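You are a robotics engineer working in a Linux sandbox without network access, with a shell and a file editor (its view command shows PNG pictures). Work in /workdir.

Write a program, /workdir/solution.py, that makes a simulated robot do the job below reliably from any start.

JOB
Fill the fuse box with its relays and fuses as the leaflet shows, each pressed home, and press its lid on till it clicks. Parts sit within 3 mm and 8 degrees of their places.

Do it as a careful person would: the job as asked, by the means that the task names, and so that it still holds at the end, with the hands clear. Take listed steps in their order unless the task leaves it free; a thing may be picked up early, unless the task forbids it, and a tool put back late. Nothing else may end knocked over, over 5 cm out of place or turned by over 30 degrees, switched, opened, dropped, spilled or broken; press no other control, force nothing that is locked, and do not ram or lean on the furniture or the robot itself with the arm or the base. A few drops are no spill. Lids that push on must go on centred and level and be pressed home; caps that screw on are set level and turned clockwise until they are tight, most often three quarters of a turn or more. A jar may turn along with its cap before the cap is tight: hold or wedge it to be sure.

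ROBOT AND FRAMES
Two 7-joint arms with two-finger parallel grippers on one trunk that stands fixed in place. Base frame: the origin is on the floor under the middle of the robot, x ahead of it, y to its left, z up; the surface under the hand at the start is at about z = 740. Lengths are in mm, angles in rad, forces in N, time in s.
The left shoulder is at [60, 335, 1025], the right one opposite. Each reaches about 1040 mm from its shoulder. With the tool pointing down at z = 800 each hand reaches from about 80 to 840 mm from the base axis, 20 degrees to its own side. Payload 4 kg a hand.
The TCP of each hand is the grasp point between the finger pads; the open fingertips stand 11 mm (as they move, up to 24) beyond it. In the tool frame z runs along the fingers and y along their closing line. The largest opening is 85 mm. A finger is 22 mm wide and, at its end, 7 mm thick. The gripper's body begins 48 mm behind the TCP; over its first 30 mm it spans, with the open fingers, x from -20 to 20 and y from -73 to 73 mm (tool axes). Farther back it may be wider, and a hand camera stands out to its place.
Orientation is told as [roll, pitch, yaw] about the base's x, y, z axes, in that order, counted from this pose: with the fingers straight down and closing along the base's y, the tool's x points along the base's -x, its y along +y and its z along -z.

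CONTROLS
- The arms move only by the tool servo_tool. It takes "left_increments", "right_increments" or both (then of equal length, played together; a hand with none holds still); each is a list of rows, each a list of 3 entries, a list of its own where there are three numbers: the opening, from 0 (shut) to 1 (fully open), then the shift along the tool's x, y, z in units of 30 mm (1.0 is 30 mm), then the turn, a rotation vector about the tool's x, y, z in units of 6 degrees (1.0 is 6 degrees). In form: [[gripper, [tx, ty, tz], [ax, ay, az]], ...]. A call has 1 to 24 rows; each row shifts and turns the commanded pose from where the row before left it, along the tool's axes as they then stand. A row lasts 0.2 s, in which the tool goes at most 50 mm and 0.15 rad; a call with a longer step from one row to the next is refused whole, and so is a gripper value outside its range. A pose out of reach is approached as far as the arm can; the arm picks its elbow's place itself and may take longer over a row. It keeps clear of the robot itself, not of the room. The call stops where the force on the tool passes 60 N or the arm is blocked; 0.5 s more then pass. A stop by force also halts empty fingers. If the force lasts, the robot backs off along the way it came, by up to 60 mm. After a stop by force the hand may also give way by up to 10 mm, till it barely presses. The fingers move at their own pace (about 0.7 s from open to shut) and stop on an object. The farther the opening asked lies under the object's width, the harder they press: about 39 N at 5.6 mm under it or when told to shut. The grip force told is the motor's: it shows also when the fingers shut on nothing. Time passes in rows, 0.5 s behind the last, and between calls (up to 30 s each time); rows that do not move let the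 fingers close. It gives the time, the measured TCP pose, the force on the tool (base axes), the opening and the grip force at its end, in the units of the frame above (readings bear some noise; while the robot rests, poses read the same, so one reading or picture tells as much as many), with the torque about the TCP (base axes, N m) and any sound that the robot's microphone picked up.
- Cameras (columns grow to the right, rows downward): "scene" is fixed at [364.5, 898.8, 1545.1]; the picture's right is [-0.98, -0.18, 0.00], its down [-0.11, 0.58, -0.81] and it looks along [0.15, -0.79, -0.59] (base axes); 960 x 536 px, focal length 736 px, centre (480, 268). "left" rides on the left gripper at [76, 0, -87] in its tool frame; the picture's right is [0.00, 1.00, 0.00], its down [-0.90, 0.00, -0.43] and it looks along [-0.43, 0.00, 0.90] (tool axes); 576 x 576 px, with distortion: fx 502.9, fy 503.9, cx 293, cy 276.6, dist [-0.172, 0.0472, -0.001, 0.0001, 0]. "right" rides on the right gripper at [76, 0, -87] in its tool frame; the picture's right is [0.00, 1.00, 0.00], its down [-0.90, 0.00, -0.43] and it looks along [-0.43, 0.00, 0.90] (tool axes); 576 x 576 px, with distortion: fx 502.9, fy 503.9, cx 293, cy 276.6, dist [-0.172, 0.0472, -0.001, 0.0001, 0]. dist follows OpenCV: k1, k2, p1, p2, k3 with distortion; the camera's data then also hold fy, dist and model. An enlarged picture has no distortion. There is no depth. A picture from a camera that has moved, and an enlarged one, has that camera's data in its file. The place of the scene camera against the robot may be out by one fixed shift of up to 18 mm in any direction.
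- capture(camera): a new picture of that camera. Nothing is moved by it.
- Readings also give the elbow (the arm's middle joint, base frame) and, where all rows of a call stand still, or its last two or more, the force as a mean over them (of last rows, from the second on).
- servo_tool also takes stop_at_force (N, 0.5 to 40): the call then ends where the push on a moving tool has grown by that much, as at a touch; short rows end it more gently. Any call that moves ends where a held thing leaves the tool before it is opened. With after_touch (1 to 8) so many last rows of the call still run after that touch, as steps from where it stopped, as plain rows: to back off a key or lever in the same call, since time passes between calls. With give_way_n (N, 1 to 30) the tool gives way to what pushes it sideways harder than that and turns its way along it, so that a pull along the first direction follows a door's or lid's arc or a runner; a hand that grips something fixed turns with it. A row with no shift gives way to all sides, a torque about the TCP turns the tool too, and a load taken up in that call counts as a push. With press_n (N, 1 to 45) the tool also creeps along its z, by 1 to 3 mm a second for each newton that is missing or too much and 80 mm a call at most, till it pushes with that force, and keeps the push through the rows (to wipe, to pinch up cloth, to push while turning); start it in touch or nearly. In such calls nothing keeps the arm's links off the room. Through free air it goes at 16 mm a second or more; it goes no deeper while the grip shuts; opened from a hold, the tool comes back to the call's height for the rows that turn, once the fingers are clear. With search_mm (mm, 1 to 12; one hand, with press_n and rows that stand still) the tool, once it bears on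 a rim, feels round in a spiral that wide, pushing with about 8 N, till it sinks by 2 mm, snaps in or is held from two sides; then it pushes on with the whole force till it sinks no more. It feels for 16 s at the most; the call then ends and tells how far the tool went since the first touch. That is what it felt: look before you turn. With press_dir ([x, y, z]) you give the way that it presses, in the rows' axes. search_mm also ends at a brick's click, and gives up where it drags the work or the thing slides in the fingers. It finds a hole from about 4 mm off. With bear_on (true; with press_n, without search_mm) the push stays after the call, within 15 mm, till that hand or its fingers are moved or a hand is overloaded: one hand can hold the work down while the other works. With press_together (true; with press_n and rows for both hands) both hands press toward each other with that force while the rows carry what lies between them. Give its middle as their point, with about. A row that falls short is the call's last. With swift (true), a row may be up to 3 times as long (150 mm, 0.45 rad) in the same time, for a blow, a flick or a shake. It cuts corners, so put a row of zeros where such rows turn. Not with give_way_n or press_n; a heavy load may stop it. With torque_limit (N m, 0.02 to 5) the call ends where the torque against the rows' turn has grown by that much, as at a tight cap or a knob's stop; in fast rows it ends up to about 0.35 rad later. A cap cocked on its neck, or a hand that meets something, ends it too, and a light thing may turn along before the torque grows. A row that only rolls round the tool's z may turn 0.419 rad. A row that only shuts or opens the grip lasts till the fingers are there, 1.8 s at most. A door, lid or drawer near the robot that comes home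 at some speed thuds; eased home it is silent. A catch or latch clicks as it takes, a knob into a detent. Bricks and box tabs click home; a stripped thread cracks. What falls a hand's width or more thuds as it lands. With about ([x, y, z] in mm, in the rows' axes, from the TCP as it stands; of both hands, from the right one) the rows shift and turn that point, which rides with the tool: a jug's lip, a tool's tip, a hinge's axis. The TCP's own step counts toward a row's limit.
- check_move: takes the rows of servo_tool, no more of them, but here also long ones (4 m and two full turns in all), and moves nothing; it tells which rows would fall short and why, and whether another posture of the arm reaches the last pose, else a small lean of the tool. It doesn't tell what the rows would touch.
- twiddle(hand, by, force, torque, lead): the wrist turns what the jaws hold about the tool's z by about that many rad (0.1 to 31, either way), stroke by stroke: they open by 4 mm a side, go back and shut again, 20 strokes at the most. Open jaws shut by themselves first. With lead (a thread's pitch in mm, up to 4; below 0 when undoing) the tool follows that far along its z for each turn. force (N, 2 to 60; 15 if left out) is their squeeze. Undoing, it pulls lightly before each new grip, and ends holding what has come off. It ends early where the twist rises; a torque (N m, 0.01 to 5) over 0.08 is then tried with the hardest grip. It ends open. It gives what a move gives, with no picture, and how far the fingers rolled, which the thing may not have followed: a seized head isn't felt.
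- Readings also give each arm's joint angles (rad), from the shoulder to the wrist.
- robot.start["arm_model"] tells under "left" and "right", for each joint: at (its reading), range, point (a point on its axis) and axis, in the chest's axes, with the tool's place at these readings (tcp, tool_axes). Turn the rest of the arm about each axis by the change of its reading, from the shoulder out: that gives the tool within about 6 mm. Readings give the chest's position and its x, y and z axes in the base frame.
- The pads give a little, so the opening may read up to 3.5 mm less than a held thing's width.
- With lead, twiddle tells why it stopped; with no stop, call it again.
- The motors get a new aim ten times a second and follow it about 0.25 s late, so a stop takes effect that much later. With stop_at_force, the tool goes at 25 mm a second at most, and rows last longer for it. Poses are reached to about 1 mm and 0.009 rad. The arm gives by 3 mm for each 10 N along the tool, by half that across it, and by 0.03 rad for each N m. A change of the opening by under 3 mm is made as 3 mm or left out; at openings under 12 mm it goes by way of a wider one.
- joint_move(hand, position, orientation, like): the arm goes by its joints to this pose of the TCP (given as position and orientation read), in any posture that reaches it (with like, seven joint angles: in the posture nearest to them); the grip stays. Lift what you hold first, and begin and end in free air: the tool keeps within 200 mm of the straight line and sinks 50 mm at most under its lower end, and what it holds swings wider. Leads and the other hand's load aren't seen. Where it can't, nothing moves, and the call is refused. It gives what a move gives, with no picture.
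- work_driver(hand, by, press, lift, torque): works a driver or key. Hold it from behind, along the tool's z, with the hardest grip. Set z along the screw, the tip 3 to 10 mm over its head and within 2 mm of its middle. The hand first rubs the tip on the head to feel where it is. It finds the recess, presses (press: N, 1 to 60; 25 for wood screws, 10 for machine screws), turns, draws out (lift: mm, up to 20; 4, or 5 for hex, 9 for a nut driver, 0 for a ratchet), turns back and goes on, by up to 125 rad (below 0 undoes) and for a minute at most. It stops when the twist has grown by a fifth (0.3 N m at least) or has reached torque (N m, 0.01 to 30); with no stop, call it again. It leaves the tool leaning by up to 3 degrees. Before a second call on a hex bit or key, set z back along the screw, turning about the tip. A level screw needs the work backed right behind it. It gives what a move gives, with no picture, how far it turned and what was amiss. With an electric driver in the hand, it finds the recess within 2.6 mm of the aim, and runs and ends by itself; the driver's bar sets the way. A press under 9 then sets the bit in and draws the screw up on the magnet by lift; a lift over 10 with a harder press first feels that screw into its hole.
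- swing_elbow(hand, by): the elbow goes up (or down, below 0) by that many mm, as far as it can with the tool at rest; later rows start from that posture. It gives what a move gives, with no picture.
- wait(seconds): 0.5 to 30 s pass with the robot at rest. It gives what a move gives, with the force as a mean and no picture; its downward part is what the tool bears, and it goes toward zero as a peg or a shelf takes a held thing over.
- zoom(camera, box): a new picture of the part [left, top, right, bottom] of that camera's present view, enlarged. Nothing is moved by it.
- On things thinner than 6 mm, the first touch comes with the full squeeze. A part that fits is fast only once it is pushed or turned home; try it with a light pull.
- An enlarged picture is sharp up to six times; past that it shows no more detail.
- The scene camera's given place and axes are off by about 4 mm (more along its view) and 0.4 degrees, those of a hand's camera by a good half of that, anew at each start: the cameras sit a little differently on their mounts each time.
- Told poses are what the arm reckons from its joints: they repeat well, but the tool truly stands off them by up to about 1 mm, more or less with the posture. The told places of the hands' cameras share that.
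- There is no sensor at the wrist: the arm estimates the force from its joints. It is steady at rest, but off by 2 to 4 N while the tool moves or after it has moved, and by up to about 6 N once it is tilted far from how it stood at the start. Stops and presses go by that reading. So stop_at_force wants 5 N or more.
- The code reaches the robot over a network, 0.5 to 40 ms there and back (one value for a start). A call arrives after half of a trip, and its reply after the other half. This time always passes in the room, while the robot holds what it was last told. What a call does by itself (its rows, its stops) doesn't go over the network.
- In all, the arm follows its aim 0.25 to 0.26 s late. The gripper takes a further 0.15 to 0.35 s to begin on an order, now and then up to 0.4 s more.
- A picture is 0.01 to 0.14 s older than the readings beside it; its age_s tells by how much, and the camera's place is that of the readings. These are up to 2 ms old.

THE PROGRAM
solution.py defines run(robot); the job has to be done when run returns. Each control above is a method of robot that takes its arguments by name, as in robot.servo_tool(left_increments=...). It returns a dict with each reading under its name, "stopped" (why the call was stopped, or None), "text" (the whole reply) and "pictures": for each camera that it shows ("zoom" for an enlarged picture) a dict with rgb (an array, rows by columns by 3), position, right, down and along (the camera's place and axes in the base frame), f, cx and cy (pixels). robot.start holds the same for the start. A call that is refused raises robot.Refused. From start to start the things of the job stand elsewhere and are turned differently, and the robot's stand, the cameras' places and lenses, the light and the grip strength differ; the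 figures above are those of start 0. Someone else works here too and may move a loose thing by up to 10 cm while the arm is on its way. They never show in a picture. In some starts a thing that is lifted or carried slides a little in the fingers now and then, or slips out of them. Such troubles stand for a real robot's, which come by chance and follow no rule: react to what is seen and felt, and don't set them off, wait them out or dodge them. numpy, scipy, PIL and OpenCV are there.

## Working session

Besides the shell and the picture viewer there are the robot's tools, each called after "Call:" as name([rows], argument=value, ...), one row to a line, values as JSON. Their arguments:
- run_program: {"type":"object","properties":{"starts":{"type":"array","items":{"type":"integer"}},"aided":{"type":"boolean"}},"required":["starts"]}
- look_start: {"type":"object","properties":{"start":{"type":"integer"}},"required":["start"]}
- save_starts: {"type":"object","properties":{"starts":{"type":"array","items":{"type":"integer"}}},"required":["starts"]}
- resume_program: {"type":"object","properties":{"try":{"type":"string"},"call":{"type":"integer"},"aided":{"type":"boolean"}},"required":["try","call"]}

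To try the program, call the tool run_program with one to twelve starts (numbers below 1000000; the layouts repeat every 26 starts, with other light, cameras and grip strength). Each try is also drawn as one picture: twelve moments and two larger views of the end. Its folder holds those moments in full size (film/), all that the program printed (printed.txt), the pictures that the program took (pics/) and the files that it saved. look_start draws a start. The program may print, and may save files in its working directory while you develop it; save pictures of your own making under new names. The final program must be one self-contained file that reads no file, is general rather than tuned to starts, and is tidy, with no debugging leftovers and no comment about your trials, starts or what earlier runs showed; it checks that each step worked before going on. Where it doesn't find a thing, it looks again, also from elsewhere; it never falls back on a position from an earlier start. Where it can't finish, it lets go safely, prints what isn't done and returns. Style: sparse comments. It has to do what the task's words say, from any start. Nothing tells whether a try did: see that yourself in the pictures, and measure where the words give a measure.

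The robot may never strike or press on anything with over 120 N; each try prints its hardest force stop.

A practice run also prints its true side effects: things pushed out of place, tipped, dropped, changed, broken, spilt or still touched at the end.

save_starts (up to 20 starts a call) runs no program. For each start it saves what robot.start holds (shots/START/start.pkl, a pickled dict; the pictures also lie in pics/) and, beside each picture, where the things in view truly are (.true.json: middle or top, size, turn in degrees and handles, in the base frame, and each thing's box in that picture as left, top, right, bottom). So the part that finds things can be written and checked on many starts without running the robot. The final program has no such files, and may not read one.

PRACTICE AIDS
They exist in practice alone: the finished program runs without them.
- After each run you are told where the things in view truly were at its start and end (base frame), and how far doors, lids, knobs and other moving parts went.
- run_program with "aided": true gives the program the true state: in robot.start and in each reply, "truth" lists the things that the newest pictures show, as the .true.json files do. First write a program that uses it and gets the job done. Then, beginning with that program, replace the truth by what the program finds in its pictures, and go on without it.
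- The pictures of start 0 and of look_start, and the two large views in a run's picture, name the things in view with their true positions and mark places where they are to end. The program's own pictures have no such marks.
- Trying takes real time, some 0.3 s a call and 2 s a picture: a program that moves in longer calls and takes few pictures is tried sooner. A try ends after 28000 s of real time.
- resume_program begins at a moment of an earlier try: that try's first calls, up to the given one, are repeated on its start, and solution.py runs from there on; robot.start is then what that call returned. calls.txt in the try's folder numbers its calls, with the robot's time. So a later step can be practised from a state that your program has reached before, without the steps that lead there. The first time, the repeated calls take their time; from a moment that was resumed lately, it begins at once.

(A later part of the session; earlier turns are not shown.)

```bash
cd /workdir; cat src/f_scene.py src/g_plan.py
```

```text
# ---------------------------------------------------------------- the scene

TABLE_X, TABLE_Y = (-370, 330), (-560, 540)
LID_EDGES = outline([LID.mark], LID.half[2], 2)
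TABLE = block((-900, 900), (-900, 900), (TABLE_LEVEL - 200, TABLE_LEVEL))
LEAFLET = block((0, 30), (-210, 210), (0, 297))


def slab(x, y, dx, dy, level):
    return block((x - dx / 2, x + dx / 2), (y - dy / 2, y + dy / 2), (level - 0.5, level))


class Relief:
    """The height of the scene on a grid in the kit's frame."""
    STEP, LOW, HIGH = 0.5, np.array([-420, -620]), np.array([400, 620])

    def __init__(self, kit):
        self.kit = kit
        self.height = np.full(((self.HIGH - self.LOW) / self.STEP).astype(int), TABLE_LEVEL, np.float32)

    def add(self, shape, carve=None):
        shape = shape.at(self.kit.inverse())
        corners = shape.corners()[:, :2]
        (i0, j0), (i1, j1) = (np.clip((ends - self.LOW) / self.STEP + 0.5, 0, self.height.shape).astype(int)
                              for ends in (corners.min(0), corners.max(0)))
        if carve is not None:
            self.height[i0:i1, j0:j1] = carve
            return
        xy = self.LOW + (np.moveaxis(np.mgrid[i0:i1, j0:j1], 0, -1) + 0.5) * self.STEP
        sky = np.array([0, 0, 1e6])
        rays = unit(np.dstack([xy, np.zeros(xy.shape[:2])]) - sky)
        self.height[i0:i1, j0:j1] = np.maximum(self.height[i0:i1, j0:j1], sky[2] + rays[..., 2] * shape.hit(sky, rays))

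    def grown(self, margin):
        other = copy.copy(self)
        disc = cv2.getStructuringElement(cv2.MORPH_ELLIPSE, (2 * round(abs(margin) / self.STEP) + 1,) * 2)
        other.height = (cv2.dilate if margin > 0 else cv2.erode)(self.height, disc)
        return other

    def clearance(self, points):
        local = (points - self.kit.p) @ self.kit.R
        i, j = np.moveaxis(((local[..., :2] - self.LOW) / self.STEP).astype(int), -1, 0)
        return local[..., 2] - self.height.ravel()[np.ravel_multi_index((i, j), self.height.shape, mode="clip")]


class Scene:
    def __init__(self, kit):
        self.kit, self.box = kit, kit
        self.leaflet, self.lid = None, Part(LID, "black")
        self.parts = [Part(kind, colour, (x, y)) for step in STEPS for kind, colour, x, y in step]
        self.rng = np.random.default_rng(0)
        self.ground = Relief(kit)
        self.ground.add(BOARD.at(kit))
        self.floor = self.ground.grown(-1.5)
        for shape in [HOLDER] + FUSE_BOX + FITTINGS:
            self.ground.add(shape.at(kit))
        for pockets, floor in ((POCKETS, BOARD_LEVEL), (SMALL_POCKETS, HOLDER_LEVEL - 9.5)):
            for pocket in pockets:
                self.ground.add(slab(*pocket, 0).at(kit), floor)
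        self.core, self.reach = self.ground.grown(-1.5), self.ground.grown(4)

    def seat(self, part):
        return self.box @ Pose([*part.place, part.kind.half[2] - part.kind.sunk])

    def scenery(self, without=None):
        fixed = [(block(TABLE_X, TABLE_Y, (TABLE_LEVEL - 1, TABLE_LEVEL)), "table"), (BOARD, "board"),
                 (BOARD_LABEL, "plain"), (HOLDER, "shade"),
                 (slab(*HOLDER.pose.p[:2], *2 * HOLDER.half[:2], HOLDER_LEVEL + 0.05), "holder")]
        fixed += [(slab(*pocket, HOLDER_LEVEL + 0.1), "shade") for pocket in POCKETS + SMALL_POCKETS]
        fixed += [(shape, "plain") for shape in FITTINGS]
        shapes = [(shape.at(self.kit), paint) for shape, paint in fixed] + [(shape.at(self.box), "black") for shape in FUSE_BOX]
        if self.leaflet:
            shapes.append((LEAFLET.at(self.leaflet), "any"))
        if self.lid.pose and without is not self.lid:
            shapes += [(shape, "black") for shape in self.lid.blocks()]
            shapes.append((slab(*LID.mark, LID.half[2] + 0.1).at(self.lid.pose), "yellow"))
        return shapes

    def read(self, views, without=None, hand=()):
        return [Reading(view, self.scenery(without) + [(shape, "shade") for shape in hand]) for view in views]

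    def others(self, part):
        shapes = [b.grown(2 if other is self.lid else 0.4)
                  for other in self.parts + [self.lid] if other.pose and other is not part for b in other.blocks()]
        return shapes + [LEAFLET.at(self.leaflet).grown(5)] if self.leaflet else shapes

    def room(self, tools, shapes, margin=0.0, without=None):
        """How far a hand stays from everything at these poses, with the things widened by a margin."""
        fixed = [b.grown([margin, margin, 0]) for b in [TABLE, BOARD, HOLDER] + FUSE_BOX + FITTINGS]
        room = gap(fixed, shapes, self.kit.inverse() @ tools)
        if self.leaflet:
            room = np.minimum(room, gap([LEAFLET.grown(10 + margin)], shapes, self.leaflet.inverse() @ tools))
        for part in self.parts + [self.lid]:
            if part.pose and part is not without:
                near = np.linalg.norm(tools.p - part.pose.p, axis=1) < 170 + part.kind.radius
                if near.any():
                    blocks = [b.grown([margin, margin, 0] if part.seated else margin) for b in part.kind.blocks]
                    room[near] = np.minimum(room[near], gap(blocks, shapes, part.pose.inverse() @ tools[near]))
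        return room

    def balance(self, readings):
        """Sets each camera's colour cast by the table."""
        for arm in {reading.view.arm for reading in readings}:
            table = np.vstack([r.rgb[(r.names == PAINT_NAMES.index("table")) & (r.view.open > 0)][::50]
                               for r in readings if r.view.arm is arm]) + 0.01
            arm.cast = arm.cast * (np.median(table / table[:, 1:2], 0) / PAINTS["table"][0]).astype(np.float32)

    def find_leaflet(self, readings):
        x, y = np.arange(100, 340, 2), np.arange(-440, 440, 2)
        points = self.kit(np.stack(np.meshgrid(x, y, TABLE_LEVEL + 1, indexing="ij"), -1)[:, :, 0])
        paper = self.votes(readings, points, lambda r: r.favour("holder"))
        foot = np.zeros((21, 231), np.float32)
        foot[:10], foot[10:, :10], foot[10:, -10:], foot[10:15, 10:-10] = -1, -1, -1, 2
        found = []
        for degrees in range(-20, 21):
            warp = cv2.getRotationMatrix2D((len(y) / 2, len(x) / 2), -degrees, 1)
            turned = cv2.warpAffine(paper.clip(0), warp, paper.shape[::-1])
            _, likeness, _, (j, i) = cv2.minMaxLoc(cv2.matchTemplate(turned, foot, cv2.TM_CCORR))
            j, i = cv2.invertAffineTransform(warp) @ [j + 115, i + 9.5, 1]
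            found.append((likeness, self.kit @ Pose([x[0] + 2 * i, y[0] + 2 * j, TABLE_LEVEL], spin(Z, degrees) @ spin(Y, 30))))
        likeness, self.leaflet = max(found, key=lambda f: f[0])
        return likeness

    @staticmethod
    def votes(readings, points, image, sights=None):
        total, count = -0.2, 1
        for reading, (pixels, seen) in zip(readings, sights or Scene.sights(readings, points)):
            total, count = total + seen * sample(image(reading).astype(np.float32), pixels), count + seen
        return (total / count).astype(np.float32)

    @staticmethod
    def sights(readings, points):
        result = []
        for reading in readings:
            pixels = reading.view.project(points).astype(np.float32)
            result.append((pixels, (sample(reading.view.open, pixels) > 0)
                           & (sample(reading.depth, pixels) > np.linalg.norm(points - reading.view.camera.p, axis=-1) - 4)))
        return result

    def likely_places(self, readings, points, sights, part):
        """The spots where most pictures show a patch of the part's size and colour."""
        others = self.others(part)

        def patches(reading):
            blur = 0.2 * part.kind.radius * reading.view.scale(points.mean((0, 1, 2)))
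            favour = np.minimum(reading.favour(part.colour), 1 - reading.view.cover(others))
            return cv2.GaussianBlur(favour, (0, 0), np.clip(blur, 1, 25))

        votes = self.votes(readings, points, patches, sights)
        flat = votes.max(-1)
        peaks = np.argwhere((flat == ndimage.maximum_filter(flat, 2 * int(part.kind.radius / 5) + 1)) & (flat > -0.25))
        return [points[ij][votes[ij].argmax()] for ij in sorted(map(tuple, peaks), key=lambda ij: -flat[ij])]

    def locate(self, readings, missing, x=(-290, 240), y=(-440, 480)):
        """Seeks the missing parts in a stretch of the kit's frame, the bigger ones first."""
        levels = [-41.5, -37, -33, -28, -23, -17.5, -12, -6, 3, 12]
        points = self.kit(np.stack(np.meshgrid(np.arange(*x, 3), np.arange(*y, 3), levels, indexing="ij"), -1))
        sights = self.sights(readings, points)
        for kind, (extra, least) in itertools.product((CUBE, SLIM, LARGE, SMALL), ((1, 0.42), (7, 0.2))):
            wanted, fits = [part for part in missing if part.kind is kind and not part.pose], []
            for colour, part in {part.colour: part for part in wanted}.items():
                count = sum(other.colour == colour for other in wanted)
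                for place in self.likely_places(readings, points, sights, part)[:count + extra]:
                    fits.append((*self.fit(readings, part, place), colour))
            for pose, match, colour in sorted(fits, key=lambda fit: -fit[1]):
                part = next((part for part in wanted if part.colour == colour and not part.pose), None)
                if part and match > least and all(shape.distance(pose.p) > 1 for shape in self.others(part)):
                    part.pose, part.match = pose, match
            DEBUG(kind.name, [(c, None if p is None else p.p.round().tolist(), round(float(m), 2)) for p, m, c in fits]) if fits else 0

    def find(self, views, part, *stretch):
        if part is self.lid:
            self.find_lid(self.read(views))
        elif len(views) > 1:
            self.locate(self.read(views), [other for other in self.parts if not other.pose], *stretch)

    def find_lid(self, readings):
        """Finds the lid as a large dark patch, then fits its body and its label."""
        x, y = np.arange(-290, 280, 4), np.arange(-560, 520, 4)
        points = self.kit(np.stack(np.meshgrid(x, y, BOARD_LEVEL + 2 * LID.half[2], indexing="ij"), -1)[:, :, 0])
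        others = self.others(self.lid) + [b.at(self.kit).grown(3) for b in FUSE_BOX]
        dark = self.votes(readings, points, lambda r: np.minimum(r.favour("black"), 1 - r.view.cover(others)))
        place = points[np.unravel_index(cv2.blur(dark, (30, 30)).argmax(), dark.shape)] - Z * LID.half[2]
        evidence = Evidence(readings, self.lid, place, 1.0, others)
        if evidence.count < 2:
            return False
        R = spin(Z, self.rng.uniform(0, 360, 3000))
        score = partial(evidence.score, trim=True, penalty=lambda p, R: 0.01 * (np.abs(p[:, 2] - place[2]) + angle(R[..., 2], Z)))
        p, R = evolve(score, place + self.rng.normal(0, [20, 20, 0], (len(R), 3)), R,
                      [(keep, 5 * s, 0.04 * s) for keep, s in ((30, 1), (20, 1), (10, 0.7), (6, 0.5), (3, 0.3), (1, 0.2))], self.rng)
        self.lid.match = evidence.match(Pose(p[0], R[0]))
        self.lid.pose = Pose(p[0], R[0]) if self.lid.match > 0.35 else None
        return self.lid.pose is not None

    def unrest(self, kind, p, R):
        """A cost for poses that sink into the ground, float over it or stand askew."""
        hull = np.vstack([np.array(list(itertools.product((-1, 0, 1), repeat=3))) * kind.half, kind.blocks[-1].corners()])
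        points = p[:, None] + hull @ R.transpose(0, 2, 1)
        gaps, floor = self.core.clearance(points), self.floor.clearance(points[:, 27:]).min(1)
        askew = np.degrees(np.arccos(np.abs(R[:, 2]).max(1).clip(0, 1)))
        return (0.04 * np.clip(-gaps[:, :27].min(1) - 1, 0, 4) + 0.003 * np.clip(-gaps[:, 27:].min(1) - 1, 0, 4)
                + 0.03 * np.clip(-floor - 1, 0, 4) + 0.02 * np.clip(self.reach.clearance(points).min(1) - 1.5, 0, 4)
                + 0.004 * np.clip(gaps.min(1) - 1, 0, 4) + 0.025 * askew / (askew + 8))

    def fit(self, readings, part, place):
        """The part's pose near a place, however it lies, and how well the pictures bear it out."""
        kind, rng = part.kind, self.rng
        evidence = Evidence(readings, part, place, 24 / kind.radius ** 0.9, self.others(part))
        if evidence.count < min(3, len(readings)):
            return None, 0
        penalty = partial(self.unrest, kind)
        flat = spin(Z, rng.uniform(0, 360, 500)) @ Rotation.create_group("O").as_matrix()[rng.integers(24, size=500)]
        R = np.vstack([flat, Rotation.random(700, rng).as_matrix()])
        p = place + rng.normal(0, 0.1 * kind.radius, (len(R), 3))
        size = kind.radius / 12
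        p, R = evolve(partial(evidence.score, trim=False, penalty=penalty), p, R,
                      [(keep, size * s, 0.13 * s) for keep, s in ((40, 1.5), (30, 1.3), (20, 1), (14, 0.8), (8, 0.6), (5, 0.5), (3, 0.4))], rng)
        R = np.vstack([r @ kind.likenesses for r in R[:2]])
        p = np.repeat(p[:2], len(kind.likenesses), 0)
        p, R = evolve(partial(evidence.score, trim=True, penalty=penalty), p, R,
                      [(keep, size * s, 0.1 * s) for keep, s in ((16, 0.6), (12, 0.5), (6, 0.4), (4, 0.3), (2, 0.2), (1, 0.15))], rng)
        pose = Pose(p[0], R[0])
        return pose, evidence.match(pose) - 2 * penalty(p[:1], R[:1])[0]

    def refine(self, readings, part, guess, penalty, loose=1.0, turns=None, drops=(0,)):
        """Sharpens a pose by close pictures. Gives the pose, the match and the lead over other ways round."""
        kind = part.kind
        turns = kind.likenesses if turns is None else turns

        def alike(R, other):
            return (angle(R[..., 2], other[:, 2]) < 40) & ((angle(R[..., 0], other[:, 0]) < 40) | (not kind.mark))

        def cost(p, R):
            return penalty(p, R) + min(part.lead, 0.06) * ~alike(R, guess.R)

        p, R = np.repeat(guess.p - np.outer(drops, Z), len(turns), 0), np.tile(guess.R @ turns, (len(drops), 1, 1))
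        size = np.sqrt(kind.radius / 12)
        for sharpness, schedule in ((24, [(32, 1.2 * loose), (24, 0.8 * loose), (16, 0.6), (12, 0.5)]),
                                    (52, [(12, 0.4), (8, 0.3), (8, 0.2), (8, 0.12), (8, 0.08)])):
            evidence = Evidence(readings, part, p[0], sharpness / kind.radius ** 0.8, self.others(part))
            if not evidence.count:
                return guess, 0, 0
            score = partial(evidence.score, trim=True, penalty=cost, bar=0.4)
            p, R = evolve(score, p, R, [(keep, size * s, 0.1 * s / size) for keep, s in schedule], self.rng)
        marks, pose = score(p, R), Pose(p[0], R[0])
        return pose, evidence.match(pose), marks[0] - np.max(marks[~alike(R, pose.R)], initial=marks[0] - 0.1)


# ---------------------------------------------------------------- holds and plans

HOVER = 45.0
NEVER = 1e3
DEPTHS = np.array([1.3, 2.1, 2.8, 3.6, 4.4, 5.5, 7, 8.2, 10, 12.5, 16, 20])


@dataclass(eq=False)
class Hold:
    """The tool's pose in a part's frame, the width between the pads and how big a patch they bite on."""
    tool: Pose
    width: float
    bite: np.ndarray

    def __getitem__(self, which):
        return Hold(self.tool[which], self.width, self.bite[which])

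    def opening(self, spare):
        return max(self.width + 2 * spare, 12.5)

    def hand(self, spare):
        """The room that the hand takes up while it closes from so far off."""
        pairs = zip(fingers(self.width), fingers(self.opening(spare)))
        return [block(*np.c_[c.min(0), c.max(0)]) for c in (np.vstack([a.corners(), b.corners()]) for a, b in pairs)] + HAND_BODY


def hold_of(kind, tools):
    """Holds from tool poses that all close along the same axis of the part."""
    shape = LID_HANDLE if kind is LID else kind.blocks[0]
    axis = np.abs(tools.R[0, :, 1]).argmax()
    flat = np.delete(np.arange(3), axis)
    face = np.zeros((25 * 25, 3))
    face[:, flat] = np.mgrid[-1:1:25j, -1:1:25j].reshape(2, -1).T * shape.half[flat]
    width = 2 * shape.half[axis]
    x, _, z = np.moveaxis((shape.pose(face) - tools.p[:, None]) @ tools.R, -1, 0)
    x, z = np.abs(x) - 6.5, z - tip_reach(width) + 4.5
    within_pad = 4.5 - np.hypot(x.clip(0), z.clip(0)) - np.maximum(x, z).clip(None, 0)
    return Hold(tools, width, 2 * np.minimum(within_pad, (shape.half - np.abs(face))[:, flat].min(1)).max(1).clip(0.1))


def settled(kind, tool):
    """The hold once the pads lie flat on the part."""
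    axis = np.eye(3)[np.abs(tool.R[:2, 1]).argmax()]
    tool = tool.turned(swing(tool.R[:, 1], axis * np.sign(axis @ tool.R[:, 1])), np.zeros(3))
    return hold_of(kind, (tool + -axis * (axis @ tool.p))[None])[0]


def holds_at(kind, axis, grips):
    """Holds from pairs of approach and place of the fingertips, each with the camera on either side."""
    shape = LID_HANDLE if kind is LID else kind.blocks[0]
    way, tip = np.array(grips * 2).transpose(1, 0, 2)
    R = frame(way, np.cross(np.eye(3)[axis], way) * np.repeat([[1], [-1]], len(grips), 0))
    return hold_of(kind, Pose(shape.pose(tip) - way * tip_reach(2 * shape.half[axis]), R))


@cache
def picking_holds(kind):
    half, result = LID_HANDLE.half if kind is LID else kind.half, []
    for axis in (0,) if kind is LID else (0, 1):
        grips = []
        for way in spin(np.eye(3)[axis], np.arange(0, 360, 15)) @ -Z:
            side = np.cross(np.eye(3)[axis], way)
            deep, wide = np.abs(way) @ half, np.abs(side) @ half
            depths = DEPTHS[DEPTHS < 2 * deep + 1]
            shifts = [0] + [s * (11 + wide - cover) for s in (-1, 1) for cover in (4, 5.5, 7, 9, 11, 14, 18) if cover < 11 + wide]
            grips += [(way, way * (depth - deep) + side * shift) for depth in depths for shift in shifts[:1 if kind is LID else None]]
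        holds = holds_at(kind, axis, grips)
        result.append(holds[holds.bite > 1])
    return result


@cache
def taking_holds(kind):
    """The few holds that a hand takes a part over with: by the head, or clear of the head from the side."""
    half, result = kind.half, []
    deep = min(0.8 * half[2], 10)
    for axis in (0, 1):
        side = np.eye(3)[1 - axis]
        grips = [(way, Z * (half[2] - depth)) for way in spin(np.eye(3)[axis], [0, -14, 14, -26, 26]) @ -Z
                 for depth in (deep, 0.78 * deep, 0.58 * deep)]
        grips += [(way, way * reach + Z * (half[2] - deep - 13)) for way in (side, -side)
                  for reach in (-min(2, 0.4 * half @ side), half @ side)]
        result.append(holds_at(kind, axis, grips))
    return result


def rough_holds(arm, part):
    """Grips on corners or pins, good enough to lift a part out of a tight spot."""
    sideways, found = unit(np.cross(part.pose.p - arm.shoulder, Z)), {}
    for lean, yaw in itertools.product((0, 12, 24, 36), range(0, 360, 10)):
        R = part.pose.R.T @ spin(sideways, lean) @ spin(Z, yaw) @ DOWN
        if effort(arm, part.pose @ Pose([0, 0, 0], R).back(35)) >= NEVER:
            continue
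        x, y, z = (part.kind.skin @ R).T
        shift, tip = (g.reshape(-1, 1) for g in np.meshgrid(np.arange(-12, 13, 2), z.min() + DEPTHS[DEPTHS < np.ptp(z) + 1]))
        inside = np.minimum(11 - np.abs(x - shift), tip - z)
        sides = np.array([-y, y])[:, None]
        ends, touching = (np.where(inside > margin, sides, -99).max(-1) for margin in (-2, 1))
        contact = (inside > 1) & (sides > touching[..., None] - 0.7)
        starts, stops = (np.array([np.where(contact, sense * u, -99).max(-1) for u in (x, z)]) for sense in (-1, 1))
        skew = np.linalg.norm(np.clip(-starts - stops[:, ::-1], 0, None).max(1), axis=0) / touching.sum(0).clip(1)
        bite = np.minimum(1.5 * np.where(contact, inside, 0).max(-1).min(0), 6)
        bite /= np.sqrt(1 + (skew / 0.25) ** 2 + ((ends - touching).sum(0) / 3) ** 2)
        for k in np.flatnonzero((bite > 1) & (touching.min(0) > 0)):
            width = 2 * np.ceil(ends[:, k].sum() / 2)
            place = [shift[k, 0], (ends[1, k] - ends[0, k]) / 2, tip[k, 0] - tip_reach(width)]
            found.setdefault(width, []).append((R @ place, R, bite[k]))
    return [Hold(Pose(p, R), width, np.array(bite)) for width, (p, R, bite) in ((w, zip(*rows)) for w, rows in found.items())]


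def crowding(room):
    return np.where(room < 0.7, NEVER, 0.35 * np.clip(3 - room, 0, None))


def effort(arm, tools):
    strain = arm.strain(tools.p, tools.R)
    return np.where(strain > 0.9, NEVER, 2 * strain ** 2)


def passing_cost(giving, taking):
    """Per pair of holds: the cost of both hands meeting on the part."""
    first, second = np.mgrid[:len(giving.bite), :len(taking.bite)].reshape(2, -1)
    relative = giving.tool[first].inverse() @ taking.tool[second]
    apart = np.degrees(np.arccos(relative.R[:, 2, 2].clip(-1, 1)))
    room = np.full(len(apart), -1.0)
    some = np.flatnonzero((apart > 55) & (apart < 140))
    for rows in np.array_split(some, len(some) // 2000 + 1):
        room[rows] = gap(giving.hand(3.5), taking.hand(3.5), relative[rows])
    return (1 + crowding(room) + ((apart - 90) / 70) ** 2 + 6 / taking.bite[second] ** 2).reshape(len(giving.bite), -1)


@cache
def passing_table(kind):
    return np.block([[passing_cost(a, b) for b in taking_holds(kind)] for a in taking_holds(kind)])


@dataclass
class Pick:
    cost: float
    arm: Arm = None
    hold: Hold = None
    spare: float = 0.0
    rough: bool = False

    def __lt__(self, other):
        return self.cost < other.cost


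class Planner:
    """Weighs the ways of getting a part from where it lies to its seat; a hand-over costs about 1."""
    GRADES = ((5.5, 4, 0), (3.5, 2, 0.5), (2, 0.7, 2))
    DETOUR = 6.0

    def __init__(self, scene, arms, part):
        self.scene, self.arms, self.part = scene, arms, part
        self.takers = [] if part.kind is LID else taking_holds(part.kind)
        self.onward = {arm: np.concatenate([self.seating_cost(arm, holds) for holds in self.takers] + [[]]) for arm in arms}
        for _ in range(3 if self.takers else 0):
            for arm, other in (arms, arms[::-1]):
                self.onward[arm] = np.minimum(self.onward[arm], (passing_table(part.kind) + self.onward[other]).min(1))

    def other(self, arm):
        return self.arms[arm is self.arms[0]]

    def seating_cost(self, arm, holds):
        kind, tools = self.part.kind, self.scene.seat(self.part) @ holds.tool
        tilt = angle(tools.R[..., 2], -Z)
        off_centre = np.abs((holds.tool.inverse() @ Pose(Z * kind.half[2])).p[:, 0])
        cost = (np.maximum(effort(arm, tools), effort(arm, tools + Z * HOVER)) + (tilt / 30) ** 2 + (off_centre / 7) ** 2
                + 12 / holds.bite ** 2 + 1.5 * (kind in (LARGE, SMALL) and holds.width > 10) + NEVER * (tilt > 32))
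        some = cost < NEVER
        if some.any():
            cost[some] += crowding(self.scene.room(tools[some], holds.hand(3), 0, self.part))
        return cost

    def passing_options(self, arm, holds):
        costs = np.hstack([passing_cost(holds, takers) for takers in self.takers] + [np.zeros((len(holds.bite), 0))])
        return costs + self.onward[self.other(arm)]

    def next_hold(self, arm, hold, like=None):
        """The cost of handing the part over and the other hand's hold for it, if given, turned much like this."""
        costs = self.passing_options(arm, hold[None])[0]
        takers = [holds[k] for holds in self.takers for k in range(len(holds.bite))]
        if not takers:
            return NEVER, None
        k = np.argmin(costs + [0 if like is None else degrees_between(take.tool.R, like) / 200 for take in takers])
        return costs[k], takers[k]

    def picking_cost(self, arm, holds, extra, limit):
        """The holds that cost less than the limit to pick the part up with, cheapest first, and their spare openings."""
        tools = self.part.pose @ holds.tool
        tilt = angle(tools.R[..., 2], -Z)
        cost = (np.maximum(effort(arm, tools), effort(arm, tools + 30 * way_out(tools))) + 0.8 * (tilt / 45) ** 2
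                + 9 / holds.bite ** 2 + NEVER * (tilt > 50) + extra(arm, tools))
        some = cost < limit
        holds, tools, grades = holds[some], tools[some], []
        for spare, margin, price in self.GRADES:
            room = np.min([self.scene.room(tools + rise * way_out(tools), holds.hand(spare), margin, self.part) for rise in (0, 12)], 0)
            grades.append(np.where(room < -0.8, NEVER, price + 0.3 * np.clip(1.2 - room, 0, None) ** 2))
        cost = cost[some] + np.min(grades, 0)
        order = np.argsort(cost)[:np.sum(cost < limit)]
        return holds[order], cost[order], np.array(self.GRADES)[np.argmin(grades, 0)[order], 0]

    def pick(self, extra=lambda arm, tools: 0, detour=DETOUR):
        best = Pick(NEVER)
        for arm, holds in itertools.product(self.arms, picking_holds(self.part.kind)):
            holds, cost, spare = self.picking_cost(arm, holds, extra, best.cost)
            for first in range(0, len(cost), 100):
                if cost[first] < best.cost:
                    rows = np.s_[first:first + 100]
                    total = cost[rows] + np.minimum(self.seating_cost(arm, holds[rows]),
                                                    self.passing_options(arm, holds[rows]).min(1, initial=detour))
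                    k = first + total.argmin()
                    best = min(best, Pick(total.min(), arm, holds[k], spare[k]))
        for arm in self.arms if best.cost > detour + 2 and self.takers else ():
            for holds in rough_holds(arm, self.part):
                holds, cost, spare = self.picking_cost(arm, holds, extra, best.cost - detour - 1)
                if len(cost):
                    best = Pick(cost[0] + detour + 1, arm, holds[0], spare[0], True)
        return best


def way_out(tools):
    """Upward, as nearly as the pads allow."""
    closing = tools.R[..., 1]
    return unit(Z - closing * closing[..., 2:])
```

```bash
cd /workdir; sed -n 1,270p src/h_job.py
```

```text
# ---------------------------------------------------------------- the job

CRUISE = BOX_TOP + 85
TIME_LIMIT = 5000
# How well it is known how the part sits in the fingers.
SURE, UNSURE, ROUGH = range(3)
# Survey views: place in the kit's frame, azimuth, incline and distance.
SURVEY = {"right": [(0, 0, 0, 18.5, 190), (-90, -100, 0, 20, 350), (70, -80, 0, 28, 350), (30, -250, 0, 15, 340),
                    (0, 0, -90, 18.5, 190), (60, -140, 180, 3, 350), (60, 90, 180, 3, 340), (40, 70, 90, 25, 330),
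                    (-90, 100, 90, 28, 340), (0, 0, 90, 30, 200)],
          "left": [(-110, 240, 0, 22, 350), (70, 250, 0, 30, 350), (0, 30, -30, 42, 270), (70, 290, 180, 5, 330),
                   (-70, 210, 180, 18, 330), (60, 230, -80, 25, 330), (-100, 220, -80, 25, 330), (0, 30, -90, 30, 290),
                   (0, 30, -60, 30, 240)]}


def between_pads(tool, guess, slack):
    """A cost for poses of a held part that the pads would not allow."""
    closing = tool.R[:, 1]

    def penalty(p, R):
        misses = np.array([np.degrees(np.arccos(np.abs(closing @ R)[:, :2].max(1).clip(0, 1))) / 1.5,
                           (p - tool.p) @ closing / slack, np.linalg.norm(p - guess.p, axis=1) / 3])
        return 0.01 * np.sum(misses ** 2 / (1 + np.abs(misses)), 0)
    return penalty


class Job:
    def __init__(self, robot):
        self.rig = Rig(robot)
        self.arms = (self.rig.left, self.rig.right)
        self.scene = None
        self.holder = self.load = self.hold = None
        self.doubt = SURE

    def other(self, arm):
        return self.arms[arm is self.arms[0]]

    # ---- moving

    def shapes(self, arm):
        shapes = fingers(max(arm.width, arm.opening)) + HAND_BODY
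        if arm is self.holder:
            corners = np.vstack([b.corners() for b in self.load.blocks(self.hold.tool.inverse())])
            shapes.append(block(*np.c_[corners.min(0), corners.max(0)]))
        return shapes

    def room(self, arm, tools):
        other, shapes = self.other(arm), self.shapes(arm)
        room = gap(self.shapes(other), shapes, other.pose.inverse() @ tools)
        return np.minimum(room, self.scene.room(tools, shapes, 0, self.load)) if self.scene else room

    def travel(self, arm, goal):
        """Takes the hand to a pose by the first of several ways that is clear."""
        def raised(pose):
            return arm.within_reach(pose + Z * max(CRUISE - pose.p[2], 0))

        def flaw(way):
            poses = stack([start] + arm.route(way + [goal], 12))
            room, strain = self.room(arm, poses), arm.strain(poses.p, poses.R)
            return max(min(room[0], room[-1], 14) - 1 - room.min(), 0) + 3 * max(strain.max() - max(strain[0], 1), 0)

        for attempt in range(3):
            if attempt == 2 or arm.crooked():
                self.change_posture(arm, goal)
            start, aside = arm.pose, [420, 200 * arm.side, 960]
            ways = [[], [start.back(40), goal.back(40)]] if np.linalg.norm(goal.p - start.p) < 150 else []
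            ways += [[raised(start), raised(goal)]] + [[raised(start.back(60)), Pose(aside, R), raised(goal.back(60))]
                                                       for R in (goal.R, self.parking(arm).R)]
            arrived = arm.move(*ways[np.argmin([flaw(way) for way in ways])], goal)
            blocked = self.rig.state["stopped"]
            if not arrived: DEBUG("   travel stopped", arm.name, blocked, goal.p, arm.pose.p, np.array(arm.posture(goal.p, goal.R)), arm.read("joint angles"))
            self.check_load()
            if arrived or not blocked and np.linalg.norm(gap_between(arm.pose, goal) / np.repeat([6, 0.04], 3)) < 1:
                return
            if blocked:
                arm.move(arm.within_reach(arm.pose.back(25) + Z * 25))
        raise Trouble(f"the {arm.name} hand does not get there")

    def change_posture(self, arm, goal):
        def high(pose):
            return arm.within_reach(Pose([np.clip(pose.p[0], 400, 520), pose.p[1], 970], pose.R))

        DEBUG("   change posture", arm.name, arm.read("joint angles"), np.array(arm.posture(arm.pose.p, arm.pose.R)))
        arm.move(arm.pose.back(40) + Z * 20, high(arm.pose))
        arm.swing_to(high(goal))
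        DEBUG("     now", arm.read("joint angles"), np.array(arm.posture(arm.pose.p, arm.pose.R)))
        self.check_load()

    @staticmethod
    def parking(arm):
        return Pose([380, 400 * arm.side, 930], spin(Z, -90 * arm.side) @ DOWN)

    def park(self, arm):
        if np.linalg.norm(arm.pose.p - self.parking(arm).p) > 20:
            self.travel(arm, self.parking(arm))

    def check_load(self):
        """Follows the held part, and tells when it has shifted in the fingers or gone from them."""
        if not self.holder:
            return
        arm, part = self.holder, self.load
        part.pose = arm.pose @ self.hold.tool.inverse()
        if arm.width < 1:
            self.holder = self.load = None
            part.lost = True
            raise Trouble(f"the {part} has slipped out of the fingers")
        if self.doubt < ROUGH and not self.grips(arm, self.hold):
            self.doubt = ROUGH
            raise Trouble(f"the {part} has turned in the fingers")

    @staticmethod
    def grips(arm, hold):
        return -3.6 < arm.width - hold.width < 1.5

    # ---- looking

    def look_from(self, arm, place, azimuth, incline, distance, rolls=(0, 45, -45, 90, -90, 180)):
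        poses = stack([view_pose(place, azimuth, incline, distance, roll) for roll in rolls])
        cost = effort(arm, poses) + np.abs(rolls) / 400 + NEVER * (self.room(arm, poses) < 20)
        if cost.min() >= NEVER:
            return []
        arm.opening = 85
        try:
            self.travel(arm, poses[cost.argmin()])
        except Trouble:
            return []
        return [arm.look()]

    def find_box(self):
        arm = self.rig.right
        self.park(self.rig.left)
        for place in (None, (620, -150), (620, 50), (620, -350), (480, -150)):
            for view in self.look_from(arm, np.r_[place, BOX_TOP], 0, 18, 360) if place else [arm.look()]:
                below = view.on_level(view.centre * [1, 0.8], BOX_TOP) if place else [620, -150, BOX_TOP]
                likeness, box = match_box(view, Pose(below), 200, range(-12, 13, 3))
                DEBUG("box", likeness, box.p)
                if likeness > 0.4:
                    return box
        raise Trouble("the fuse box is not in sight")

    def tour(self, kit):
        views = []
        for arm in self.arms[::-1]:
            self.park(self.other(arm))
            for k, (x, y, *way) in enumerate(SURVEY[arm.name]):
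                rolled = {"rolls": (90, -90, -135)} if arm is self.rig.left and k == 8 else {}
                views += self.look_from(arm, kit([x, y, -14]), *way, **rolled)
        return views

    def survey(self):
        kit = self.find_box()
        views = self.tour(kit)
        self.scene = scene = Scene(calibrate(views, kit))
        scene.balance(scene.read(views[::3]))
        readings = scene.read(views)
        scene.find_leaflet(readings)
        scene.find_lid(readings)
        scene.locate(scene.read(views), scene.parts)

    def search(self, part):
        """Looks for a part about the place where it was last, then everywhere."""
        scene, place = self.scene, np.r_[part.pose.p[:2], BOX_TOP - 30] if part.pose else None
        part.pose, part.lead, part.lost = None, 0, False
        if place is not None:
            arm = min(self.arms, key=lambda arm: np.linalg.norm(place - arm.shoulder))
            self.park(self.other(arm))
            home = np.degrees(np.arctan2(*(place - arm.shoulder)[1::-1]))
            views = [view for way in ((home, 35, 330), (home + 70, 28, 330), (home + 180, 8, 330), (home - 70, 28, 330), (home, 12, 280))
                     for view in self.look_from(arm, place, *way)]
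            x, y, _ = scene.kit.inverse()(place)
            scene.find(views, part, (max(x - 135, -350), x + 135), (y - 135, y + 135))
        if not part.pose:
            scene.find(self.tour(scene.kit), part)
        DEBUG("  search", part, part.pose and part.pose.p, part.match)
        if not part.pose:
            raise Trouble(f"the {part} is not in sight")

    def close_looks(self, arm, part, final, way):
        """Two enlarged pictures of the part from different sides, ending near the pose that the hand is to take."""
        centre, arm.opening = part.pose.p, 85
        orbits = [(0, 0)] + list(itertools.product(range(0, 360, 45), (22, 42)))
        poses = stack([(final + way * rise).turned(spin(final.R @ spin(Z, azimuth) @ X, degrees), centre)
                       for rise in (40, 65, 100) for azimuth, degrees in orbits])
        eyes = (poses @ CAMERA).p
        screens = [shape for shape, _ in self.scene.scenery(part)] + self.scene.others(part) + self.held_by(arm)
        screens = [shape for shape in screens if shape.distance(centre) < 90]
        points = part.pose(part.kind.skin[::9])
        cost = (effort(arm, poses) + 3 * crowding(self.room(arm, poses) / 5) + np.linalg.norm(poses.p - final.p, axis=1) / 250
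                + degrees_between(poses.R, final.R) / 100 + (angle(eyes - centre, Z) / 70) ** 4
                + [3 * hidden(eye, points, screens, 1.5).mean() for eye in eyes])
        rays = eyes - centre
        pairs = cost[:, None] + 1.3 * cost + 3 * (1 - angle(rays[:, None], rays) / 45).clip(0)
        if pairs.min() >= NEVER:
            raise Trouble(f"there is no close view of the {part}")
        views = []
        for k in np.unravel_index(pairs.argmin(), pairs.shape):
            self.travel(arm, poses[k])
            views.append(arm.look(centre, part.kind.radius * 1.3 + part.kind.pin_length + 8))
        return views

    def held_by(self, looker):
        return [shape.at(self.holder.pose) for shape in self.holder.hand()] if self.holder not in (None, looker) else []

    def study(self, arm, part, final):
        """Measures a lying part from close by."""
        scene, guess, enough = self.scene, part.pose, np.clip(part.match - 0.05, 0.33, 0.52)
        readings = scene.read(self.close_looks(arm, part, final, way_out(final)), part)
        penalty = partial(scene.unrest, part.kind)
        pose, match, lead = scene.refine(readings, part, guess, penalty, drops=(0, 3))
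        SHOW("study", readings, part, guess, pose, match, lead)
        if match < 0.55 and part is not scene.lid:
            x, y, _ = scene.kit.inverse()(guess.p)
            part.pose, part.lead = None, 0
            scene.locate(readings, [part], (x - 30, x + 30), (y - 30, y + 30))
            if part.pose:
                pose, match, lead = max((pose, match, lead), scene.refine(readings, part, part.pose, penalty), key=lambda r: r[1])
                SHOW("restudy", readings, part, guess, pose, match, lead)
        if match < enough:
            part.pose, part.lost = guess, True
            raise Trouble(f"the {part} is no longer where it was")
        part.pose, part.match, part.lead = pose, match, lead

    def study_load(self, final):
        """The free hand measures the part that the other one holds."""
        part, looker = self.load, self.other(self.holder)
        views = self.close_looks(looker, part, final, -final.R[:, 2])
        self.check_load()
        readings = self.scene.read(views, part, self.held_by(looker))
        pose, match, lead = self.scene.refine(readings, part, part.pose, between_pads(self.holder.pose, part.pose, 1.2), 1.5)
        SHOW("held", readings, part, part.pose, pose, match, lead)
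        if match < 0.35:
            self.doubt = ROUGH
            raise Trouble(f"the {part} does not sit in the fingers as it should")
        part.pose, part.lead = pose, lead
        self.hold = settled(part.kind, pose.inverse() @ self.holder.pose)

    # ---- handling

    def pick_up(self, part, tries):
        planner = Planner(self.scene, self.arms, part)
        shunned = partial(self.shunned, tries)
        pick = planner.pick(shunned)
        for _ in range(3):
            if not pick.arm:
                break
            arm, planned = pick.arm, part.pose @ pick.hold.tool
            self.park(self.other(arm))
            self.study(arm, part, planned)
            pick = planner.pick(lambda hand, tools: shunned(hand, tools) + (hand is not arm)
                                + degrees_between(tools.R, planned.R) / 200)
            if pick.arm is arm and degrees_between((part.pose @ pick.hold.tool).R, planned.R) < 50:
                break
        if not pick.arm:
            raise Stuck(f"there is no room to take the {part}")
        arm, final = pick.arm, part.pose @ pick.hold.tool
        DEBUG("  pick", arm.name, round(pick.cost, 1), "rough" * pick.rough, "w", pick.hold.width, "bite", pick.hold.bite.round(1), "spare", pick.spare, "tilt", angle(final.R[:, 2], -Z).round())
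        tries.append((arm, final))
        self.park(self.other(arm))
        self.grasp(arm, part, final, way_out(final), pick.hold, pick.spare, pick.rough)
        self.doubt = ROUGH if pick.rough else SURE
        if not arm.move(arm.pose + 18 * way_out(final), step=4, stop_at_force=25):
            self.check_load()
            self.release(way_out(final))
            raise Trouble(f"the {part} does not come free")
        arm.move(arm.within_reach(arm.pose + Z * 35))
        self.check_load()

    @staticmethod
```

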